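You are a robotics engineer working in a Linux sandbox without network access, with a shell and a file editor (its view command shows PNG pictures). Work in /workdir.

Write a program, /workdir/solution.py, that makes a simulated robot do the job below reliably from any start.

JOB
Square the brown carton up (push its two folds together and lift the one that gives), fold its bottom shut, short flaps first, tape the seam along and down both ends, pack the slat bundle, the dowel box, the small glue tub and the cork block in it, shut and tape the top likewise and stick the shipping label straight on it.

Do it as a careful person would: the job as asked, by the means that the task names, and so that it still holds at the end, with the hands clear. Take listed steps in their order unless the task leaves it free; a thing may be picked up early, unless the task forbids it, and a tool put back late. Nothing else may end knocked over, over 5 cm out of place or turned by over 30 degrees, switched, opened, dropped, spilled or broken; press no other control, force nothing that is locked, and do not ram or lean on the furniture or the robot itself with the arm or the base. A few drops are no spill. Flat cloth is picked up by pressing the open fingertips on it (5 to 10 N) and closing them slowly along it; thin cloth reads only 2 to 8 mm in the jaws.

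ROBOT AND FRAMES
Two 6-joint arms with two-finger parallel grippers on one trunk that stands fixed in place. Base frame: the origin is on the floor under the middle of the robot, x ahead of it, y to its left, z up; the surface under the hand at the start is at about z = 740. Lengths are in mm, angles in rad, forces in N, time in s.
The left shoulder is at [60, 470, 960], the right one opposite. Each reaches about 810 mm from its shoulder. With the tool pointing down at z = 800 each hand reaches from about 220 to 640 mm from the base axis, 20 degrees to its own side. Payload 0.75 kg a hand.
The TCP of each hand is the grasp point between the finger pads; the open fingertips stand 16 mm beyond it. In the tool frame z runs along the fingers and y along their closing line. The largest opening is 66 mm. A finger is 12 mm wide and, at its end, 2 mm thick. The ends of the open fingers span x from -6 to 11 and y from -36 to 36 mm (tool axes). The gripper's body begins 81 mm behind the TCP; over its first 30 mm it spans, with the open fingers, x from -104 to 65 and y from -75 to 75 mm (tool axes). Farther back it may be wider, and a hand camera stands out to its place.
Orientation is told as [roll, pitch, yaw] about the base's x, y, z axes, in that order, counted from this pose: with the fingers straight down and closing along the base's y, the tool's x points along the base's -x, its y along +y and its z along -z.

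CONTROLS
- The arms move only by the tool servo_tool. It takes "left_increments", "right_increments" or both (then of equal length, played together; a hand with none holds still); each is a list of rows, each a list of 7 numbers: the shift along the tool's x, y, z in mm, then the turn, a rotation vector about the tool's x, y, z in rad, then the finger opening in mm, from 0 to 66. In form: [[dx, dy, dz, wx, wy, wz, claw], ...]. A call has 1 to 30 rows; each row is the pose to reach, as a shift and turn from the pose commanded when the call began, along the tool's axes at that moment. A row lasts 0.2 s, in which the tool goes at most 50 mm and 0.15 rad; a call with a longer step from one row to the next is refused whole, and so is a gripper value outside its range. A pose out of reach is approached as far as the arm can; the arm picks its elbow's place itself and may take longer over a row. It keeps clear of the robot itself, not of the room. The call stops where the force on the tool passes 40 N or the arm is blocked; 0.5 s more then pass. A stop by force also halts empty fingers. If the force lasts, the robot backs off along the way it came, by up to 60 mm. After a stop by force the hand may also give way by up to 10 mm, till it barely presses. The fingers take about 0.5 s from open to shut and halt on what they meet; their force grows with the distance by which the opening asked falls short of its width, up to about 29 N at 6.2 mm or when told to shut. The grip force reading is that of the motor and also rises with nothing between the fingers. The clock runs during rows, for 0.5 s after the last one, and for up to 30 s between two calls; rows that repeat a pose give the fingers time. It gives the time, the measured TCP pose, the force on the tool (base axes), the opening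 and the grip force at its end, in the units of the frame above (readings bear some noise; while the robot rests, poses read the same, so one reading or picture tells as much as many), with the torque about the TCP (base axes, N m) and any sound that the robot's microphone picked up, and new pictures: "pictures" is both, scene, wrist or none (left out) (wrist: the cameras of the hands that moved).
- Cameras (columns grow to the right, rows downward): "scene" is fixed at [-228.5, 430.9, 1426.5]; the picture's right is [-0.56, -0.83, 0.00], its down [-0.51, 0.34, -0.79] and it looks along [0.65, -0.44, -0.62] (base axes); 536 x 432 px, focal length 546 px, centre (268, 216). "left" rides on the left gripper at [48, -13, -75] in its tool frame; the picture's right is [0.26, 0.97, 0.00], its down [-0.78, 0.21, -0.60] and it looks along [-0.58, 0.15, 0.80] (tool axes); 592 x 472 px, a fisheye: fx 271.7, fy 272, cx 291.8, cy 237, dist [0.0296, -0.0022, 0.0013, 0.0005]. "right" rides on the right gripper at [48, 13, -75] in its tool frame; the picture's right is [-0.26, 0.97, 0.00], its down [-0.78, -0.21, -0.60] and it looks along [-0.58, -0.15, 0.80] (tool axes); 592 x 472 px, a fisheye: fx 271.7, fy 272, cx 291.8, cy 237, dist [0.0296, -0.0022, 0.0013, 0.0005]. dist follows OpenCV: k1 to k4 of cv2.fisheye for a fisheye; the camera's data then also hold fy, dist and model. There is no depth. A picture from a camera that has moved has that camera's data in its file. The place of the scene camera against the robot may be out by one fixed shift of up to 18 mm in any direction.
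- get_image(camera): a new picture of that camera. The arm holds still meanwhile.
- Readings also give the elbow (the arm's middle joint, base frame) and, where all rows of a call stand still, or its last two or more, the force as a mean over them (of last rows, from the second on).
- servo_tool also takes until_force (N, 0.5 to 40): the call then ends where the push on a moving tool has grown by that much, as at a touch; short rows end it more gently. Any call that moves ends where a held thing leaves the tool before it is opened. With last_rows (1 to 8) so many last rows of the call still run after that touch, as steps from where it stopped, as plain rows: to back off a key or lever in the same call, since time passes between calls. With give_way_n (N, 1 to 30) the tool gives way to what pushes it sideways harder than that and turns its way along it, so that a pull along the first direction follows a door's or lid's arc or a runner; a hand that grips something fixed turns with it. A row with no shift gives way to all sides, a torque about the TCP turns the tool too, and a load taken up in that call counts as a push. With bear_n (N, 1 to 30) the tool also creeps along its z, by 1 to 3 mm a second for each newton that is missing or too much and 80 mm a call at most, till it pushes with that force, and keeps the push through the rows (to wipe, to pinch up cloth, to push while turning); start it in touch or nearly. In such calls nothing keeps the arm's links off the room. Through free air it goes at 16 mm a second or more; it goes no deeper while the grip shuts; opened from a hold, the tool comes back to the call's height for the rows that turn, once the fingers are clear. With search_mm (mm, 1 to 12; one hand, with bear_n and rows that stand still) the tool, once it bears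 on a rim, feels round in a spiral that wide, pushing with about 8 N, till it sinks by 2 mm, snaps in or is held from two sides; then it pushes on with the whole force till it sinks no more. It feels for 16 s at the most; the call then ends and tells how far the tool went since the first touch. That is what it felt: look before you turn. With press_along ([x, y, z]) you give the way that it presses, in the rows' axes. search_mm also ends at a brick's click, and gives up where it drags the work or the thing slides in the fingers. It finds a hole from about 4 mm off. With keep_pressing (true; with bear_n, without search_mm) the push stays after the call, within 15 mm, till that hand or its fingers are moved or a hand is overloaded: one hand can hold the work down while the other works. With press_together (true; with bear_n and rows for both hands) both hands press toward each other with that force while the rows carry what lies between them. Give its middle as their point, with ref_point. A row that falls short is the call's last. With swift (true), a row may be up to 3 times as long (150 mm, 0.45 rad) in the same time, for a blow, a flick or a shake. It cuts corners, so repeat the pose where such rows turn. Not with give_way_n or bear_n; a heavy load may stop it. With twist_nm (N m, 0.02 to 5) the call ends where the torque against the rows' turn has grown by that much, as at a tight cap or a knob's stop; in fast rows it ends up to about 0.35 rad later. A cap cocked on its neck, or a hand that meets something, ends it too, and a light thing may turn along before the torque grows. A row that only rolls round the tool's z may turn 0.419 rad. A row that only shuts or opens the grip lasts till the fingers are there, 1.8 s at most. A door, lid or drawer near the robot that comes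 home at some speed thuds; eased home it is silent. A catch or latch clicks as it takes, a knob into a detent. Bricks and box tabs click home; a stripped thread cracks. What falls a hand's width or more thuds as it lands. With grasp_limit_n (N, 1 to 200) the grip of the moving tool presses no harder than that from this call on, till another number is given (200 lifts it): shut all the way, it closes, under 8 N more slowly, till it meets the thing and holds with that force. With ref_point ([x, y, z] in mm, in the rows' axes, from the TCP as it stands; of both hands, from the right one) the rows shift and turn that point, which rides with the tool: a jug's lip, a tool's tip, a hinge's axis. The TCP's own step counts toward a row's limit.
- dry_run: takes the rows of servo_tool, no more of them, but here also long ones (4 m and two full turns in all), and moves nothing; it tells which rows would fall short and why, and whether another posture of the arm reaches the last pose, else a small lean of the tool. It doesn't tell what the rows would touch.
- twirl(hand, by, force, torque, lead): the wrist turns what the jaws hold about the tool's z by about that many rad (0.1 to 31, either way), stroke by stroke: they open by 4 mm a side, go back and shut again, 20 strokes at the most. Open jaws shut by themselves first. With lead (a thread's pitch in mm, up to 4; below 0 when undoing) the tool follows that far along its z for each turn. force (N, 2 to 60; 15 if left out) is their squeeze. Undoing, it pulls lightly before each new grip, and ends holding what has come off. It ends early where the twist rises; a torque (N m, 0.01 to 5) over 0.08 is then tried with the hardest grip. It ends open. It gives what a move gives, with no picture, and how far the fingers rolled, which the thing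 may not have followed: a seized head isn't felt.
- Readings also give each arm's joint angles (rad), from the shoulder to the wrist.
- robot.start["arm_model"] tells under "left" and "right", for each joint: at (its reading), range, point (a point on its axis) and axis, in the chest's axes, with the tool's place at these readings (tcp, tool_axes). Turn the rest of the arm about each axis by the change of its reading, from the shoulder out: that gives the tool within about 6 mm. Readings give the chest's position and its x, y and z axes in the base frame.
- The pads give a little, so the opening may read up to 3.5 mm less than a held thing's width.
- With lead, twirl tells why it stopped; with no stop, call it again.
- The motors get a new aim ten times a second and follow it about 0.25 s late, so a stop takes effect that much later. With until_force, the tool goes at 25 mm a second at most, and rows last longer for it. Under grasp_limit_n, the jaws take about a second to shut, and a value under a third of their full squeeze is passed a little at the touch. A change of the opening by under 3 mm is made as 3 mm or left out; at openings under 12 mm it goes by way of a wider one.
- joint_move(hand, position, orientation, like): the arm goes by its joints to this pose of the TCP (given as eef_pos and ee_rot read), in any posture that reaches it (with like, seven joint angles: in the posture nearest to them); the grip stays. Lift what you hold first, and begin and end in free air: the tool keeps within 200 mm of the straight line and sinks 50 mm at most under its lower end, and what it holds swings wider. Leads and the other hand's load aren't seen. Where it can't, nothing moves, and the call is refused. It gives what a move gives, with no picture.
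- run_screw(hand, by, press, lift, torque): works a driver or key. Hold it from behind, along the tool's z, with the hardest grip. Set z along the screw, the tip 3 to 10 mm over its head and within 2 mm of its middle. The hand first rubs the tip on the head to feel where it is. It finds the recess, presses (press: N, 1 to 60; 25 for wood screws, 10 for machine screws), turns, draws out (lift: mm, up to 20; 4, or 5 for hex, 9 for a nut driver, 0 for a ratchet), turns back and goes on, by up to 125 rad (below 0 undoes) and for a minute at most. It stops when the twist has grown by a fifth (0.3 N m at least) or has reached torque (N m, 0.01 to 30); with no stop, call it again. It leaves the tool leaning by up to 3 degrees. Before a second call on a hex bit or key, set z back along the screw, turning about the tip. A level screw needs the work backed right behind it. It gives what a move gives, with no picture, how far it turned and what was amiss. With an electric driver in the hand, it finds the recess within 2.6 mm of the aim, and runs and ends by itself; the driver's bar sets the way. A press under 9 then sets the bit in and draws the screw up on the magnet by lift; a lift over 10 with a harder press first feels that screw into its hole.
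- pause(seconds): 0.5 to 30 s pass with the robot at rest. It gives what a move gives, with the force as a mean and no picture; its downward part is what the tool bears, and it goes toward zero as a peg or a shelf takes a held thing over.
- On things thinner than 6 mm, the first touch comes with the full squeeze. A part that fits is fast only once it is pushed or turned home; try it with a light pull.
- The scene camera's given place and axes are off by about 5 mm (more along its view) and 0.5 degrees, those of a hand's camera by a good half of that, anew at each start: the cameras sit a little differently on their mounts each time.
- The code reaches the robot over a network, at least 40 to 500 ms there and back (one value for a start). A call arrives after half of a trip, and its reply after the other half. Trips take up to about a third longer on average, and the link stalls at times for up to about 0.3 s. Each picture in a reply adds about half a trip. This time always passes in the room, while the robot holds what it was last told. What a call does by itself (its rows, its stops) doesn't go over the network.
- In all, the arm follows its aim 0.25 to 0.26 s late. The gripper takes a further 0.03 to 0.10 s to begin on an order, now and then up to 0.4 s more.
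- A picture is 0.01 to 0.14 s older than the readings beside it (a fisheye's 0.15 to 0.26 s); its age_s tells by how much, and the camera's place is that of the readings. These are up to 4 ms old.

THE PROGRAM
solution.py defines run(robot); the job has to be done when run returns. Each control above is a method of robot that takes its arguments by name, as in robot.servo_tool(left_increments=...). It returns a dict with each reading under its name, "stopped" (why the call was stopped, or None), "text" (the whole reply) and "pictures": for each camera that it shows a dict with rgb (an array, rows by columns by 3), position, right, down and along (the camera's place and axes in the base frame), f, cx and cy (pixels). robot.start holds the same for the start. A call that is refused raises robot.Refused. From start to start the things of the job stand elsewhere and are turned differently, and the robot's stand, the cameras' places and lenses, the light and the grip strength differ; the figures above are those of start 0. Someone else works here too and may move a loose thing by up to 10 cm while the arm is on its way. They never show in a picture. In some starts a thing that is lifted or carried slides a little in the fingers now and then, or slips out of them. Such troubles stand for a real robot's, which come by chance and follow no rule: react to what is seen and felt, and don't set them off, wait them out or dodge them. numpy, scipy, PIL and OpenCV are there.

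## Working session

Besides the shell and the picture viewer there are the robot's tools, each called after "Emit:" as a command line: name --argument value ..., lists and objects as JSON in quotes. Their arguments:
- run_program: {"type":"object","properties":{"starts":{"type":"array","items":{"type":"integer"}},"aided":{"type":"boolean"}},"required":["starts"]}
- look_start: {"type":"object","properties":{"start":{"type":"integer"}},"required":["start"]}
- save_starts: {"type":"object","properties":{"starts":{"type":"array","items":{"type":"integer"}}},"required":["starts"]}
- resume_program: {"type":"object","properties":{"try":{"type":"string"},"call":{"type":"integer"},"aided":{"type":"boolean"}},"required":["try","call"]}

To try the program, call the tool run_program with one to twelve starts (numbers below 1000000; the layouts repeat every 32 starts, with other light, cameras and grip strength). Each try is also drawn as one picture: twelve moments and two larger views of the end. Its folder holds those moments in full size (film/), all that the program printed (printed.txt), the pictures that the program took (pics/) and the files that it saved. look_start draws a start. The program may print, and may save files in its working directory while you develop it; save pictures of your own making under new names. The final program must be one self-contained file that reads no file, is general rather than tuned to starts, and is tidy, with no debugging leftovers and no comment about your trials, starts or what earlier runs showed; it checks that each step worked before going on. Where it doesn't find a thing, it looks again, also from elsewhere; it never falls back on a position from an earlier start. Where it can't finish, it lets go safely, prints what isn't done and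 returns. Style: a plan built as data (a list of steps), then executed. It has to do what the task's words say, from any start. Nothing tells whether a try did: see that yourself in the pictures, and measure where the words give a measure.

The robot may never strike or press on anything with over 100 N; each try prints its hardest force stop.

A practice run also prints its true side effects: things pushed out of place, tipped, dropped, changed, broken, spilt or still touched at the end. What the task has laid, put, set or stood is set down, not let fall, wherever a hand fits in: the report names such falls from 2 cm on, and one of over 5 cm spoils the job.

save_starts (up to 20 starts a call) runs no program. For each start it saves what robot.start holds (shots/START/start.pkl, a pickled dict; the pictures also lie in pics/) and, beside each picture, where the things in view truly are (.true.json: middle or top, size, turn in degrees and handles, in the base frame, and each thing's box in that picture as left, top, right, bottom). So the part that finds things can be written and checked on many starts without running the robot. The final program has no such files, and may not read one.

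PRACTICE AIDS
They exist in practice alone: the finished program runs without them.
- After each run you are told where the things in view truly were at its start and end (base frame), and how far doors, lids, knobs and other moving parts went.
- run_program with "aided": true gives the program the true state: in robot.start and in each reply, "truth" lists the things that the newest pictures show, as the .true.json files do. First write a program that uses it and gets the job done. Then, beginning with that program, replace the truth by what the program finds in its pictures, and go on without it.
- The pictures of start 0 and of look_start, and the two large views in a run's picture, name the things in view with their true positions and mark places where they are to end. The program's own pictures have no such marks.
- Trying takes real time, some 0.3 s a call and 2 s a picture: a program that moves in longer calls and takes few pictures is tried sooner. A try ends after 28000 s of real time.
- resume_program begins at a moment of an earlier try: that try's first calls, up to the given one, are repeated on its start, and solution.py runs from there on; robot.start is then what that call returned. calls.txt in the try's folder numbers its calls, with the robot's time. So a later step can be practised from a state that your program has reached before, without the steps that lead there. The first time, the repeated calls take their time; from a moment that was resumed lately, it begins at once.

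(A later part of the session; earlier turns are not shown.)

```bash
cd /workdir && cat src/c_view.py src/d_plan.py src/e_things.py
```

```text
# ---------------------------------------------------------------- cameras

def camera_pose(picture):
    R = np.c_[picture["right"], picture["down"], picture["along"]]
    return pose(picture["position"], from_rotvec(rotvec(R)))


class View:
    """A picture together with its camera's lens and pose."""

    def __init__(self, picture, T, arm=None):
        self.rgb, self.T, self.arm = np.asarray(picture["rgb"], np.uint8), T, arm
        self.focal = vec(picture["f"], picture.get("fy", picture["f"]))
        self.centre = vec(picture["cx"], picture["cy"]) - 0.5
        self.fisheye = np.r_[picture["dist"][::-1], 1] if picture.get("model") == "fisheye" else None
        if arm:
            self.reading, self.joints = camera_pose(picture), arm.joints

    @property
    def eye(self):
        return self.T[:3, 3]

    def project(self, P):
        q = (np.asarray(P, float) - self.eye) @ self.T[:3, :3]
        if self.fisheye is None:
            scale = 1 / np.maximum(q[..., 2], 1e-3)
        else:
            r = norm(q[..., :2]) + 1e-9
            angle = np.arctan2(r, q[..., 2])
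            scale = angle * np.polyval(self.fisheye, angle ** 2) / r
        return self.centre + self.focal * q[..., :2] * scale[..., None]

    def own_rays(self, uv):
        xy = (np.asarray(uv, float) - self.centre) / self.focal
        r = norm(xy)[..., None] + 1e-9
        angle = np.arctan(r)
        if self.fisheye is not None:
            for _ in range(8):
                angle = r / np.polyval(self.fisheye, angle ** 2)
        return np.concatenate([xy / r * np.sin(angle), np.cos(angle)], -1)

    def rays(self, uv):
        return self.own_rays(uv) @ self.T[:3, :3].T

    def on_plane(self, uv, z):
        v = self.rays(uv)
        return self.eye + v * ((z - self.eye[2]) / v[..., 2])[..., None]

    def features(self):
        """Rays (camera axes) and descriptors of corners away from the dark robot."""
        dark = (cv2.GaussianBlur(self.rgb, (0, 0), 1).max(2) < 70).astype(np.uint8)
        dark = cv2.dilate(cv2.morphologyEx(dark, cv2.MORPH_OPEN, np.ones((7, 7))), np.ones((13, 13)))
        sift = cv2.SIFT_create(nfeatures=900, contrastThreshold=0.015)
        spots, codes = sift.detectAndCompute(cv2.cvtColor(self.rgb, cv2.COLOR_RGB2GRAY), 1 - dark)
        fine = [i for i, spot in enumerate(spots) if spot.size < 9]
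        if len(fine) < 2:
            return np.eye(3), np.zeros((3, 128))
        uv = np.array([spots[i].pt for i in fine]) - 0.25
        return self.own_rays(uv), np.sqrt(codes[fine] / codes[fine].sum(1, keepdims=True))


def match_views(views):
    """Pairs of rays that see the same corner, with the numbers of their views."""
    features = [view.features() for view in views]
    pairs = []
    for i, (rays_i, codes_i) in enumerate(features):
        for j, (rays_j, codes_j) in enumerate(features[:i]):
            likeness = codes_i @ codes_j.T
            best = likeness.argmax(1)
            second, first = np.partition(likeness, -2, axis=1)[:, -2:].T
            mutual = likeness.argmax(0)[best] == np.arange(len(best))
            good = mutual & (1 - first < 0.5 * (1 - second)) & (first > 0.93)
            pairs += [(i, j, *a, *b) for a, b in zip(rays_i[good], rays_j[best[good]])]
    pairs = np.reshape(pairs, (-1, 8))
    return pairs[:, 0].astype(int), pairs[:, 1].astype(int), pairs[:, 2:5], pairs[:, 5:]


def calibrate(robot, views):
    """Finds joint offsets and camera mounts that make the views agree; gives the count of matches."""
    first, second, rays_a, rays_b = match_views(views)
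    spread = np.r_[np.tile([1, 1, 1, 3, 2, 3, 2, 2, 4, 0.25, 0.25, 0.25], 2), 12, 12, 12, 0.5, 0.5, 0.5]

    def place(view, x):
        if view.arm is None:
            return robot.scene_pose @ nudge(x[24:])
        y = x[:12] if view.arm is robot.left else x[12:24]
        return view.arm.corrected(view.reading, view.joints, np.radians(y[:6])) @ nudge(y[6:])

    def misses(x):
        T = np.array([place(view, x) for view in views])
        a = np.einsum("nij,nj->ni", T[first, :3, :3], rays_a)
        b = np.einsum("nij,nj->ni", T[second, :3, :3], rays_b)
        base = T[first, :3, 3] - T[second, :3, 3]
        na, nb = np.cross(base, a), np.cross(base, b)
        return 272 * (na * b).sum(1) / np.sqrt((na ** 2 + nb ** 2).sum(1) + 1)

    x = np.zeros(len(spread))
    for scale in (20, 10, 5, 3, 2, 1.2, 0.8, 0.6, 0.5, 0.5, 0.5, 0.5):
        miss = misses(x)
        J = np.array([misses(x + 0.01 * e) - miss for e in np.eye(len(x))]).T / 0.01
        JW = J.T / (scale ** 2 + miss ** 2) / 4
        x -= np.linalg.solve(JW @ J + np.diag(spread ** -2.0), JW @ miss + x / spread ** 2)
    agreed = abs(misses(x)) < 0.8
    for view, T in [(view, place(view, x)) for view in views]:
        view.T = T
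    robot.scene_pose = robot.scene_pose @ nudge(x[24:])
    for arm, y in zip(robot.arms, (x[:12], x[12:24])):
        arm.q = arm.q - arm.offset + np.radians(y[:6])
        arm.offset, arm.mount_error, arm.aim, arm.sent = np.radians(y[:6]), nudge(y[6:]), arm.fk(arm.q), arm.q
    seen = np.bincount(np.r_[first[agreed], second[agreed]], minlength=len(views))
    print("cal", x.round(2), seen, np.median(abs(miss)))  #dev
    return min(sum(n for n, view in zip(seen, views) if view.arm is arm) for arm in robot.arms)



# ---------------------------------------------------------------- planning

HOME = vec(0.15, -0.26, 2.0, 0, 1.2, 0.14)
TABLE = 740.0
PLATFORM = (shift(0, 0, 735), vec(370, 1400, 200))
TABLE_TOP = (shift(700, 0, TABLE - 50), vec(1050, 2400, 100))


class Solids:
    """A set of boxes, each given as the pose of its middle and its size."""

    def __init__(self, boxes):
        boxes = [PLATFORM, TABLE_TOP, *boxes]
        self.T = np.array([inv(T) for T, _ in boxes])
        self.half = np.array([size for _, size in boxes])[:, None] / 2

    def distance(self, balls):
        out = abs(balls[:, :3] @ self.T[:, :3, :3].transpose(0, 2, 1) + self.T[:, None, :3, 3]) - self.half
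        return (norm(np.maximum(out, 0)) + np.minimum(out.max(2), 0) - balls[:, 3]).min()


def ball_distance(a, b):
    return (norm(a[:, None, :3] - b[:, :3]) - a[:, None, 3] - b[:, 3]).min()


HAND_BALLS = np.array([(x, y, z, 12) for x, z in ((-15, -93), (15, -93), (-20, -112), (20, -112))
                       for y in (-64, -42, -20, 0, 20, 42, 64)]
                      + [(x, y, z, 21) for x, z in ((-77, -112), (-92, -117)) for y in (-7, 7)]
                      + [(-48, 0, -126, 20), (52, 9, -78, 15), (52, -9, -78, 15), (40, 0, -96, 18)]
                      + [(0, 0, z, 34) for z in (-125, -160, -200)], float)
FINGER_BALLS = np.array([(x * (5 + 0.13 * d), y * (1 + 0.185 * d), TIP - d, 1 + 0.185 * min(d, 70))
                         for d in (3, 9, 17, 27, 40, 56, 78) for x in (-1, 1) for y in (-1, 1)])


def arm_balls(arm, q, opening):
    """Balls that fill the arm: first those of the fingers, then those of all the rest."""
    T, points, _ = arm.chain(q)
    balls = np.r_[FINGER_BALLS + np.outer(np.sign(FINGER_BALLS[:, 1]), (0, opening / 2, 0, 0)), HAND_BALLS]
    balls[:, :3] = apply(T, balls[:, :3])
    links = np.r_[np.linspace(points[4], points[2], 8)[1:], np.linspace(points[2], points[1], 6)[1:4]]
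    return np.r_[balls, np.c_[links, [34] * 5 + [42] * 5]]


def loaded_balls(arm, q, opening):
    return np.r_[arm_balls(arm, q, opening), np.c_[apply(arm.fk(q), arm.cargo[:, :3]), arm.cargo[:, 3]]]


def ease(arm, q):
    """How far a posture is from joint limits and singularities, on the scale of a clearance in mm."""
    return min(120 * arm.slack(q) - 4, 60 * abs(q[4]) - 8, 50 * q[2] - 8)


def continued(arm, q, T, depth=3):
    """The posture that a straight move from q to the pose ends in, if there is one."""
    ends = [end for end in arm.postures(T) if end[4] * q[4] > 0 and ease(arm, end) > 0]
    if not ends or abs(ends[0] - q).max() < 0.7:
        return ends[0] if ends else None
    halfway = continued(arm, q, blend(arm.fk(q), T, 0.5), depth - 1) if depth else None
    return None if halfway is None else continued(arm, halfway, T, depth - 1)


def rate(arm, path, scenes):
    """The best margin with which the arm can follow these waypoints, and its postures on the way."""
    best = (-np.inf, None)
    for q in arm.postures(path[0][0]):
        qs = [q]
        while len(qs) < len(path) and qs[-1] is not None:
            qs.append(continued(arm, qs[-1], path[len(qs)][0]))
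        if qs[-1] is not None:
            margins = [(ease(arm, q), scene.distance(arm_balls(arm, q, 0)[len(FINGER_BALLS):]))
                       for q, scene in zip(qs, itertools.cycle(scenes))]
            best = max(best, (np.min(margins) + 0.02 * np.min(margins, 0).sum(), qs), key=lambda b: b[0])
    return best


def choose(options, scenes, beside=None, enough=20.0):
    """Picks one of its paths for each arm; earlier paths win if their margin is enough.

    Gives the margin and {arm: (path, postures)}. An arm that stays where it is may be named as beside.
    """
    ranked = []
    for arm, paths in options.items():
        rated = [(*rate(arm, path, scenes), path) for path in paths]
        rated = [(min(m, enough) - 2 * i / len(paths), path, qs) for i, (m, qs, path) in enumerate(rated) if qs]
        ranked.append([(m, path, qs, [loaded_balls(arm, q, w[1]) for q, w in zip(qs, path)])
                       for m, path, qs in sorted(rated, key=lambda r: -r[0])[:12]])
    best = (-np.inf, None)
    for combination in sorted(itertools.product(*ranked), key=lambda c: sorted(-r[0] for r in c)[::-1]):
        margin, tracks = min(r[0] for r in combination), [r[3] for r in combination]
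        if margin <= best[0]:
            break
        if beside:
            tracks.append([loaded_balls(beside, beside.q, beside.width)])
        if len(tracks) > 1:
            margin = min(margin, min(map(ball_distance, *padded(tracks))) - 8)
        if margin > best[0]:
            best = (margin, {arm: r[1:3] for arm, r in zip(options, combination)})
    return best


def route(robot, arm, goal, scene):
    """Postures by way of which the arm and its cargo get to the goal without touching anything."""
    other = robot.other(arm)
    others = loaded_balls(other, other.q, other.width)

    def clearance(q):
        balls = loaded_balls(arm, q, arm.width)
        return min(scene.distance(balls), ball_distance(balls, others) - 8)

    ends = [(q, clearance(q) - 1) for q in (arm.q, goal)]

    def free(a, b):
        steps = np.linspace(a, b, int(abs(b - a).max() / 0.04) + 2)
        return all(clearance(q) > min(20, *(c + 15 * abs(q - end).max() for end, c in ends))
                   for q in (*steps[3::6], *steps))

    def length(via):
        return abs(np.diff([arm.q, *via, goal], axis=0) * (2, 2, 2, 1, 1, 0.5)).max(1).sum()

    if free(arm.q, goal):
        return [goal]
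    dice = np.random.default_rng(0)
    detours = [[np.clip(arm.q + (goal - arm.q) * t + size * dice.normal((0, -0.3, -0.1, 0, 0, 0), 0.3),
                        arm.limits[:, 0] + 0.2, arm.limits[:, 1] - 0.2) for t in ts]
               for size in dice.uniform(0.2, 1.8, 250) for ts in ([dice.uniform(size=6)], [0, 1])]
    for via in sorted(detours, key=length):
        if all(map(free, [arm.q, *via], [*via, goal])):
            return [*via, goal]
    return None


def travel(robot, arm, goal, scene):
    """Takes the arm through free air to a posture; wrist flips are left to the joint control."""
    legs = route(robot, arm, goal, scene)
    if legs is None:
        raise Failure(f"the {arm.name} arm finds no free way")
    for q in legs:
        if not arm.synced:
            robot.jump(arm, arm.q)
        steps = np.linspace(arm.q, q, 40)
        straight = np.flatnonzero(abs(steps[:, 4]) < 0.3)
        if len(straight):
            if straight[0]:
                robot.swing({arm: [steps[straight[0]]]})
            robot.jump(arm, steps[straight[-1]])
        robot.swing({arm: [q]})



# ---------------------------------------------------------------- things

LENGTH, WIDTH, HEIGHT, FLAP, BOARD = 220.0, 150.0, 91.0, 75.0, 3.5
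ROLLER = vec(141.5, -51, 0)
GUN_HOLD = pose((-44, -17, 3), axes(vec(1, 0, -1), y=-Y))
GUN_BALLS = np.array([(35 + 32 * cosd(a), 8 + 32 * sind(a), 0, 32) for a in range(0, 360, 60)]
                     + [(138, -48, 0, 26), (120, -25, 0, 28), (85, -25, 0, 36)])
SIZES = dict(slat=vec(140, 46, 30), dowel=vec(85, 52, 34), tub=vec(55, 55, 34), cork=vec(90, 50, 28),
             gun=vec(307, 125, 58))


def box_balls(size):
    """Balls that roughly fill a box."""
    radius = size.min() / 2
    rows = [np.linspace(radius - side / 2, side / 2 - radius, int(side / radius)) for side in size]
    return np.array([(*p, radius + 2) for p in itertools.product(*rows)])


class Carton:
    """The carton's middle (x along its length, z toward the end being worked on) and the angles of its creases."""

    def __init__(self, T, corner=2.0, flaps=np.zeros(8)):
        self.T, self.corner, self.flaps = T, corner, np.array(flaps, float)

    def changed(self, **state):
        return Carton(**{**vars(self), **state})

    def folded(self, short, back=0, front=0):
        return self.changed(flaps=np.r_[back, short, front, short, self.flaps[4:]])

    def turned_over(self):
        """The same carton, told from its other end."""
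        return Carton(self.T @ turn(X, 180), 180 - self.corner, self.flaps[[6, 5, 4, 7, 2, 1, 0, 3]])

    def turned_round(self):
        """The same carton, told with its x axis the other way."""
        return Carton(self.T @ turn(Z, 180), self.corner, self.flaps[[2, 3, 0, 1, 6, 7, 4, 5]])

    def walls(self):
        """For each wall the middle of its inner face, with y pointing outward, and its length."""
        along, across = LENGTH / 2 * X, WIDTH / 2 * vec(cosd(self.corner), sind(self.corner), 0)
        corners = [along + across, along - across, -along - across, -along + across]
        return [(self.T @ pose((a + b) / 2, axes(Z, x=b - a)), norm(b - a))
                for a, b in zip(np.roll(corners, 1, 0), corners)]

    def hinge(self, i):
        """The middle of an upper flap's crease, with the axes of its wall."""
        return self.walls()[i][0] @ shift(0, BOARD / 2, HEIGHT / 2 - BOARD * (i % 2))

    def boxes(self):
        """The four walls, the four upper flaps and the four lower flaps."""
        walls, flaps = [], ([], [])
        for i, (T, length) in enumerate(self.walls()):
            middle, height = T @ shift(0, BOARD / 2, 0), HEIGHT - 2 * BOARD * (i % 2)
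            walls.append((middle, vec(length, BOARD, height)))
            for end, up in enumerate((1, -1)):
                hinge = middle @ pose(Z * up * height / 2, rot(X, up * self.flaps[4 * end + i]))
                flaps[end].append((hinge @ shift(0, 0, up * FLAP / 2), vec(length - 6, BOARD, FLAP)))
        return walls + flaps[0] + flaps[1]
```

```bash
cd /workdir && cat src/f_moves.py src/h_job.py
```

```text
# ---------------------------------------------------------------- hand poses

def attitude(tilt=0.0, lean=0.0, roll=0.0):
    """A hand from above, tilted toward +y, and leaning toward its camera so that the pads' edges lead."""
    return rot(X, -tilt) @ rot(Z, roll) @ DOWN @ rot(Y, -lean)


def finger_at(p, R, side, opening, edge=0.0):
    """The tool pose that puts the tip of the finger on that side at p."""
    return pose(p, R) @ shift(-edge, -np.sign(R[:, 1] @ side) * opening / 2, -TIP)


def on_flap(carton, i, angle, radius, along, R, opening, off=0.0):
    """The waypoint at which the outer fingertip holds a flap at this angle against its crease."""
    hinge, face = carton.hinge(i), rot(X, angle)
    edge = np.interp(face[:, 1] @ R[:, 0], (-0.1, 0.1), (9, -6))
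    T = hinge @ finger_at(face @ (along, BOARD / 2 + off, radius), R, Y, opening, edge)
    force = 0.0 if off else (450, 300)[i % 2] / radius * np.clip((angle - carton.flaps[i]) / 25, 0, 1)
    return T, opening, -force * hinge[:3, :3] @ face[:, 1]


def raised(waypoint, height):
    return (shift(0, 0, height) @ waypoint[0], *waypoint[1:])


def backed(waypoint, distance):
    return waypoint[0] @ shift(0, 0, -distance), waypoint[1], 0 * Z


def short_flap_paths(carton, i, angles):
    paths = []
    for spin, roll in itertools.product((0, 20, -20), (0, 180)):
        def at(angle, off=0.0):
            tilt, normal = np.interp(angle, (0, 45), (22, 28)), rot(X, angle)[:, 1]
            R = rot(normal, np.interp(angle, (0, 60), (spin, 0))) @ attitude(tilt, 7, roll)
            return on_flap(carton, i, angle, 58, 0, R, 28.0, off)

        paths.append([raised(at(angles[0], 9), 25), at(angles[0], 8), *map(at, angles)])
    return paths


def lever_paths(carton):
    """Astride the back flap, one fingertip folds the near short flap down; then the hand tips the long flap over it."""
    paths = []
    for lean in (30, 38):
        def at(angle, inward, tilt, opening, off=0.0):
            radial, normal = vec(sind(angle), 0, cosd(angle)), vec(-cosd(angle), 0, sind(angle))
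            tip = vec(-LENGTH / 2 - 2, -inward, -BOARD) + 36 * radial + (2 + off) * normal
            force = 0.0 if off else 8 * np.clip((angle - carton.flaps[3]) / 25, 0, 1)
            R = attitude(-tilt, np.interp(tilt, (0, 44), (lean, 44)))
            return carton.hinge(0) @ finger_at(tip, R, -Y, opening, 9), opening, -force * Z

        rest = carton.flaps[3]
        paths.append([raised(at(rest, 22, 0, 44.0, 6), height) for height in (80, 40)]
                     + [at(rest, 12, 0, 26.0, 8), *(at(angle, 12, 0, 26.0) for angle in np.linspace(rest, 94, 4)),
                        at(94, 11, 10, 16.0), at(94, 9, 25, 12.0), at(94, 8, 44, 12.0)])
    return paths


def front_flap_paths(carton, angles):
    """Ways to fold the front flap right opposite the other hand, so that the carton does not turn."""
    return [[raised(on_flap(carton, 2, 0, 54, 66, R, 0.0, 14), height) for height in (20, 0)]
            + [on_flap(carton, 2, angle, 54 - aside, 66 - aside, R, 0.0)
               for angle, aside in zip(angles, np.interp(angles, (50, 90), (0, 18)))]
            for R in (attitude(10, 48, -60), attitude(25, 45, -60), attitude(10, 55, -80), attitude(10, 42, -45))]


def back_flap_paths(carton, angles):
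    """Ways to fold the back flap that end with a fingertip on either side of the seam."""
    paths = []
    for first, last in itertools.product((0, 20, -20, 35, -35), (0, -20)):
        def at(angle, off=0.0):
            spin, tilt = np.interp(angle, (20, 80), (first, last)), np.interp(angle, (0, 45, 90), (22, 30, 22))
            return on_flap(carton, 0, angle, 60, -70, rot(rot(X, angle)[:, 1], spin) @ attitude(tilt), 30.0, off=off)

        hold = carton.T @ tip_at((-74, 0, HEIGHT / 2 + 5), attitude(0, 30))
        paths.append([raised(at(angles[0], 12), 30), at(angles[0], 10), *map(at, angles),
                      (hold, 32.0, -9 * Z), (hold, 32.0, -18 * Z)])
    return paths


def pin_paths(carton):
    """Ways for closed fingers to pin the shut carton to the table, beside the tape's track."""
    return [[(carton.T @ finger_at((-15, 60, HEIGHT / 2 + height), rot(Z, side) @ attitude(0, 44), Y, 0, 9),
              0.0, -force * Z) for height, force in ((30, 0), (2, 0), (2, 16))] for side in (-90, -70, -110, -50)]


def tape_paths(carton, grip):
    """The gun's way: to the far wall, up it, on to the seam, along it, to the near wall, down it, and the cut."""
    def at(x, z, tilt, push_x=0.0, push_z=0.0):
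        gun = pose((x, 0, z), axes(-Y, x=vec(sind(tilt), 0, -cosd(tilt)))) @ shift(-ROLLER)
        return carton.T @ gun @ inv(grip), 0.0, carton.T[:3, :3] @ (push_x, 0, push_z)

    return ([at(150, -10, 8), at(126, -10, 8)],
            [at(126, -10, 8, -10), at(126, 42, 8, -10)],
            [at(126, 42, 8), at(128, 64, 8), at(108, 64, 8), at(108, 59, 8), at(108, 59, 8, 0, -14),
             at(35, 59, 10, 0, -14)],
            [at(-40, 59, 12, 0, -14), at(-111, 59, 12, 0, -14)],
            [at(-111, 59, 12), at(-113, 63, 12), at(-130, 62, 45), at(-132, 46, 54), at(-126, 46, 54)],
            [at(-126, 46, 54, 8), at(-126, 0, 54, 8)],
            [at(-126, 0, 40, 8), at(-150, 0, 40), at(-145, 85, 36), at(60, 120, 10)])


def pinch_paths(cartons):
    """Ways to carry the carton through these poses by one of its long flaps."""
    paths = []
    for spin, i, side in itertools.product((0, 20, -20, 35, -35, 45, -45), (0, 2), (1, -1)):
        hold = pose((0.6 * spin, 0, FLAP - 20), rot(Y, spin) @ axes(-Z, y=side * Y))
        poses = [carton.hinge(i) @ turn(X, carton.flaps[i]) @ hold for carton in cartons]
        paths.append([(poses[0] @ shift(0, 0, -62), 32.0), *((T, 0.0) for T in poses),
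                      (poses[-1] @ shift(0, 0, -70), 32.0)])
    return paths


def squeeze_path(cartons, i, first):
    """Fingertips on a long wall while the carton turns over; the pads' edges lead either first or last."""
    side, tips = 1 if first else -1, np.array([(x, y, 0) for x in (-6, 9) for y in (-14, 14)])
    leans = [42, 42, 25, *[8] * (len(cartons) - 6), -15, -32, -32][::side]
    path = []
    for n, (carton, lean) in enumerate(zip(cartons, leans)):
        R, wall, free = axes(-Y, x=side * Z) @ rot(Y, -lean), carton.walls()[i][0], n in (0, len(cartons) - 1)
        T = wall @ tip_at((0, BOARD + 28 * free - (tips @ R.T)[:, 1].min(), -30), R)
        path.append((T, 24.0, -11.0 * (not free) * wall[:3, 1]))
    return path


def top_hold(name, lean, offset=0.0):
    """The tool pose, in an item's axes, that holds it by its sides."""
    return tip_at((offset, 0, SIZES[name][2] / 2 - 15), attitude(0, lean))


def grasp_paths(name, T, lean, offset=0.0):
    """Ways down to an item; the hand may come a little askew, since the item then turns into the grip."""
    paths = []
    skews = sorted(itertools.product((0, 8, -8, 16, -16), (0, 10, -10)), key=lambda skew: np.hypot(*skew))
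    for (tilt, yaw), side in itertools.product(skews, range(0, 360, 30 if name == "tub" else 180)):
        hold = T @ turn(Z, side) @ pose((offset, 0, 0), rot(Z, yaw) @ rot(X, tilt)) @ top_hold(name, lean)
        paths.append([(shift(0, 0, height) @ hold, 66.0) for height in (75, 28, 0)])
    return paths


def stow_path(carton, name, column, row, below, offset):
    """The way down into the carton; the hand tilts inward so that its rail clears the short flap."""
    spot = carton.T @ shift(column, -row, BOARD * 1.5 - HEIGHT / 2 + below + SIZES[name][2] / 2 + 5)
    hold = spot @ turn(Y, -column / 5.5) @ turn(Z, -90) @ top_hold(name, 25, offset)
    return [(shift(0, 0, height) @ hold, 0.0) for height in np.linspace(185 - below, 0, 6)]


# ---------------------------------------------------------------- steps

WORK_PLACE = planar(392, -65, -33)
PACK_PLACE = planar(410, 30, -8)


def reach(job, options, cartons=(), without=None):
    """Chooses a path for each arm and takes the hands to their first waypoints."""
    robot = job.robot
    idle = [arm for arm in robot.arms if arm not in options]
    margin, picks = choose(options, [job.scene(carton, without) for carton in cartons or [job.carton]], *idle)
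    print("  pick", round(margin, 1), picks and {a.name: ([i for i, p in enumerate(options[a]) if p is v[0]], v[1][0]) for a, v in picks.items()})  #dev
    if margin < -2:
        explain(options, [job.scene(carton, without) for carton in cartons or [job.carton]])  #dev
        raise Failure("the hands cannot get there")
    for arm, (path, postures) in picks.items():
        if arm.opening != path[0][1]:
            robot.go(arm, path[0][1])
        travel(robot, arm, postures[0], job.scene(job.carton))
    robot.settle(*picks, within=3)
    return {arm: path for arm, (path, _) in picks.items()}


def park(job, *arms):
    for arm in arms:
        travel(job.robot, arm, HOME, job.scene(job.carton))


def part(paths, first, last=None):
    return {arm: path[first:last] for arm, path in paths.items()}


def withdraw(robot, arm, distance=60):
    """Ends a push and draws the hand back, as far as the arm easily can."""
    poses = (arm.aim @ shift(0, 0, -d) for d in np.linspace(distance, 8, 8))
    robot.go(arm, 0 * Z, next((T for T in poses if continued(arm, arm.q, T) is not None), arm.aim), step=15)


def carry(job, poses):
    """Pinches a long flap with the hand that is better placed and takes the carton through these poses."""
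    robot = job.robot
    cartons = [job.carton.changed(T=T) for T in (job.carton.T, job.carton.T, *poses, poses[-1])]
    paths = pinch_paths(cartons[1:-1])
    arm = max(robot.arms, key=lambda arm: choose({arm: paths}, list(map(job.scene, cartons)))[0])
    park(job, robot.other(arm))
    path = reach(job, {arm: paths}, cartons)[arm]
    robot.go(arm, path[1][0], step=15, hold=2)
    robot.go(arm, 0.0, hold=4)
    robot.go(arm, *path[2:-1], step=12, hold=2)
    robot.settle(arm)
    robot.go(arm, path[-1][1], hold=3)
    robot.go(arm, path[-1])
    job.observe(cartons[-1])


def slide_to_work(job):
    goal = shift(0, 0, job.carton.T[2, 3]) @ WORK_PLACE
    carry(job, [blend(job.carton.T, goal, t) for t in (0.5, 1)])


def fold_short_flaps(job):
    """Creases both short flaps; the right hand stays on the far one."""
    robot, carton = job.robot, job.carton.changed(corner=90)
    left, right = robot.arms
    angles = np.linspace(0, 93, 9)
    options = {left: short_flap_paths(carton, 3, angles), right: short_flap_paths(carton, 1, angles)}
    paths = reach(job, options, [carton.folded(angle) for angle in (0, 0, *angles)])
    robot.move(paths, step=7)
    robot.call("pause", seconds=15)
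    robot.go(left, *paths[left][-2:-5:-1], (paths[left][-5][0], 0 * Z), backed(paths[left][-5], 40), step=10)
    job.observe(carton.changed(flaps=np.r_[0, 94, 0, 55, carton.flaps[4:]]))


def fold_front_flap(job):
    robot, carton = job.robot, job.carton
    left, right = robot.arms
    hinge = carton.hinge(0)
    lever = reach(job, {left: lever_paths(carton)}, [carton.folded(90, angle, -5) for angle in [0] * 7 + [35] * 3])[left]
    robot.go(left, *lever, step=6, hold=2)
    rel(job, 'lever', left, right)  #dev
    withdraw(robot, right, 40)
    job.observe(carton.folded(88, 35))
    carton, angles = job.carton.folded(90), np.linspace(0, 90, 10)
    path = reach(job, {right: front_flap_paths(carton, angles)}, [carton.folded(90, 35, a) for a in (0, 0, *angles)])[right]
    paths = {right: path, left: [left.push - push * (1, 1, 0) for _, _, push in path]}
    robot.move(paths, step=7)
    robot.go(right, -22 * Z)
    moved = job.observe(carton.folded(90, 35, 90)).hinge(0) @ inv(hinge)
    robot.go(left, *((moved @ T, opening, 0 * Z) for T, opening, _ in lever[-2:-5:-1] + lever[2::-1]), step=8)
    job.observe(carton.folded(90, 8, 90))


def fold_back_flap(job):
    robot, carton, angles = job.robot, job.carton.folded(90), np.linspace(0, 90, 10)
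    left, right = robot.arms
    paths = reach(job, {left: back_flap_paths(carton, angles)}, [carton.folded(90, a, 90) for a in (0, 0, *angles, 90, 90)])
    robot.move(paths, step=7, hold=2)
    rel(job, 'back', left, right)  #dev
    withdraw(robot, right)
    job.observe(carton.folded(90, 90, 90))


def take_gun(job):
    robot, right = job.robot, job.robot.right
    job.gun_place = job.locate("gun")
    holds = [job.gun_place @ turn(Z, yaw, GUN_HOLD[:3, 3]) @ GUN_HOLD for yaw in (0, 4, -4, 8, -8)]
    options = [[(shift(0, 0, height) @ hold, 40.0) for height in (70, 30, 0)] for hold in holds]
    path = reach(job, {right: options}, without="gun")[right]
    for waypoint in path[1:]:
        robot.go(right, waypoint, step=12, hold=2)
        robot.settle(right)
    robot.go(right, 0.0, hold=4)
    job.hold(right, "gun", inv(GUN_HOLD), 0.42, GUN_BALLS)
    robot.go(right, path[1][0], shift(0, 0, 130) @ path[2][0], step=10)


def tape_seam(job):
    robot, carton = job.robot, job.carton
    left, right = robot.arms
    legs = tape_paths(carton, inv(GUN_HOLD) @ turn(Y, 1.8, GUN_HOLD[:3, 3]))
    reach(job, {right: [sum(legs, [])[:10]]})
    for n, leg in enumerate(legs):
        if n == 3:
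            withdraw(robot, left)
            robot.move(reach(job, {left: pin_paths(carton)}), step=8)
        robot.heard = ""
        robot.go(right, *leg, step=6, hold=2)
        rel(job, n, right)  #dev


def return_gun(job):
    robot = job.robot
    left, right = robot.arms
    withdraw(robot, left)
    park(job, left)
    holds = [job.gun_place @ turn(Z, yaw, GUN_HOLD[:3, 3]) @ GUN_HOLD for yaw in (0, 4, -4, 8, -8)]
    options = [[(shift(0, 0, height) @ hold, 0.0) for height in (100, 25, 0)] for hold in holds]
    path = reach(job, {right: options})[right]
    robot.go(right, path[1], hold=2)
    robot.settle(right)
    robot.go(right, path[2], step=5, hold=2)
    job.let_go(right, 45.0)
    robot.go(right, path[0][0])
    job.locate("gun")
    park(job, right)


def turn_over(job):
    robot, carton = job.robot, job.observe()
    air = planar(430, -10, -12, TABLE + 215)
    goal = shift(0, 0, TABLE + 49) @ PACK_PLACE @ turn(Y, 180)
    ways = []
    for sense, first in itertools.product((1, -1), robot.arms):
        poses = [carton.T, carton.T, blend(shift(0, 0, 60) @ carton.T, air, 0.4),
                 *(air @ turn(Y, sense * angle, -30 * Z) for angle in range(0, 181, 30)), shift(0, 0, 70) @ goal, goal, goal]
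        cartons = [carton.changed(T=T) for T in poses]
        options = {arm: [squeeze_path(cartons, 1 - arm.side, arm is first)] for arm in robot.arms}
        ways.append((choose(options, list(map(job.scene, cartons)))[0], options, cartons))
    _, options, cartons = max(ways, key=lambda way: way[0])
    paths = reach(job, options, cartons)
    robot.move({arm: [path[1][0], *np.linspace(0 * Z, path[1][2], 10)] for arm, path in paths.items()}, step=6, hold=2)
    for a, b in ((2, 4), (4, 7), (7, 10), (10, 11)): robot.move(part(paths, a, b), step=12, hold=2); rel(job, b, *robot.arms)  #dev
    robot.move(part(paths, -2, -1), step=8, hold=2)
    rel(job, 'down', *robot.arms)  #dev
    robot.move({arm: [0 * Z, path[-1]] for arm, path in paths.items()}, step=8)
    job.observe(cartons[-1].turned_over().turned_round())
```

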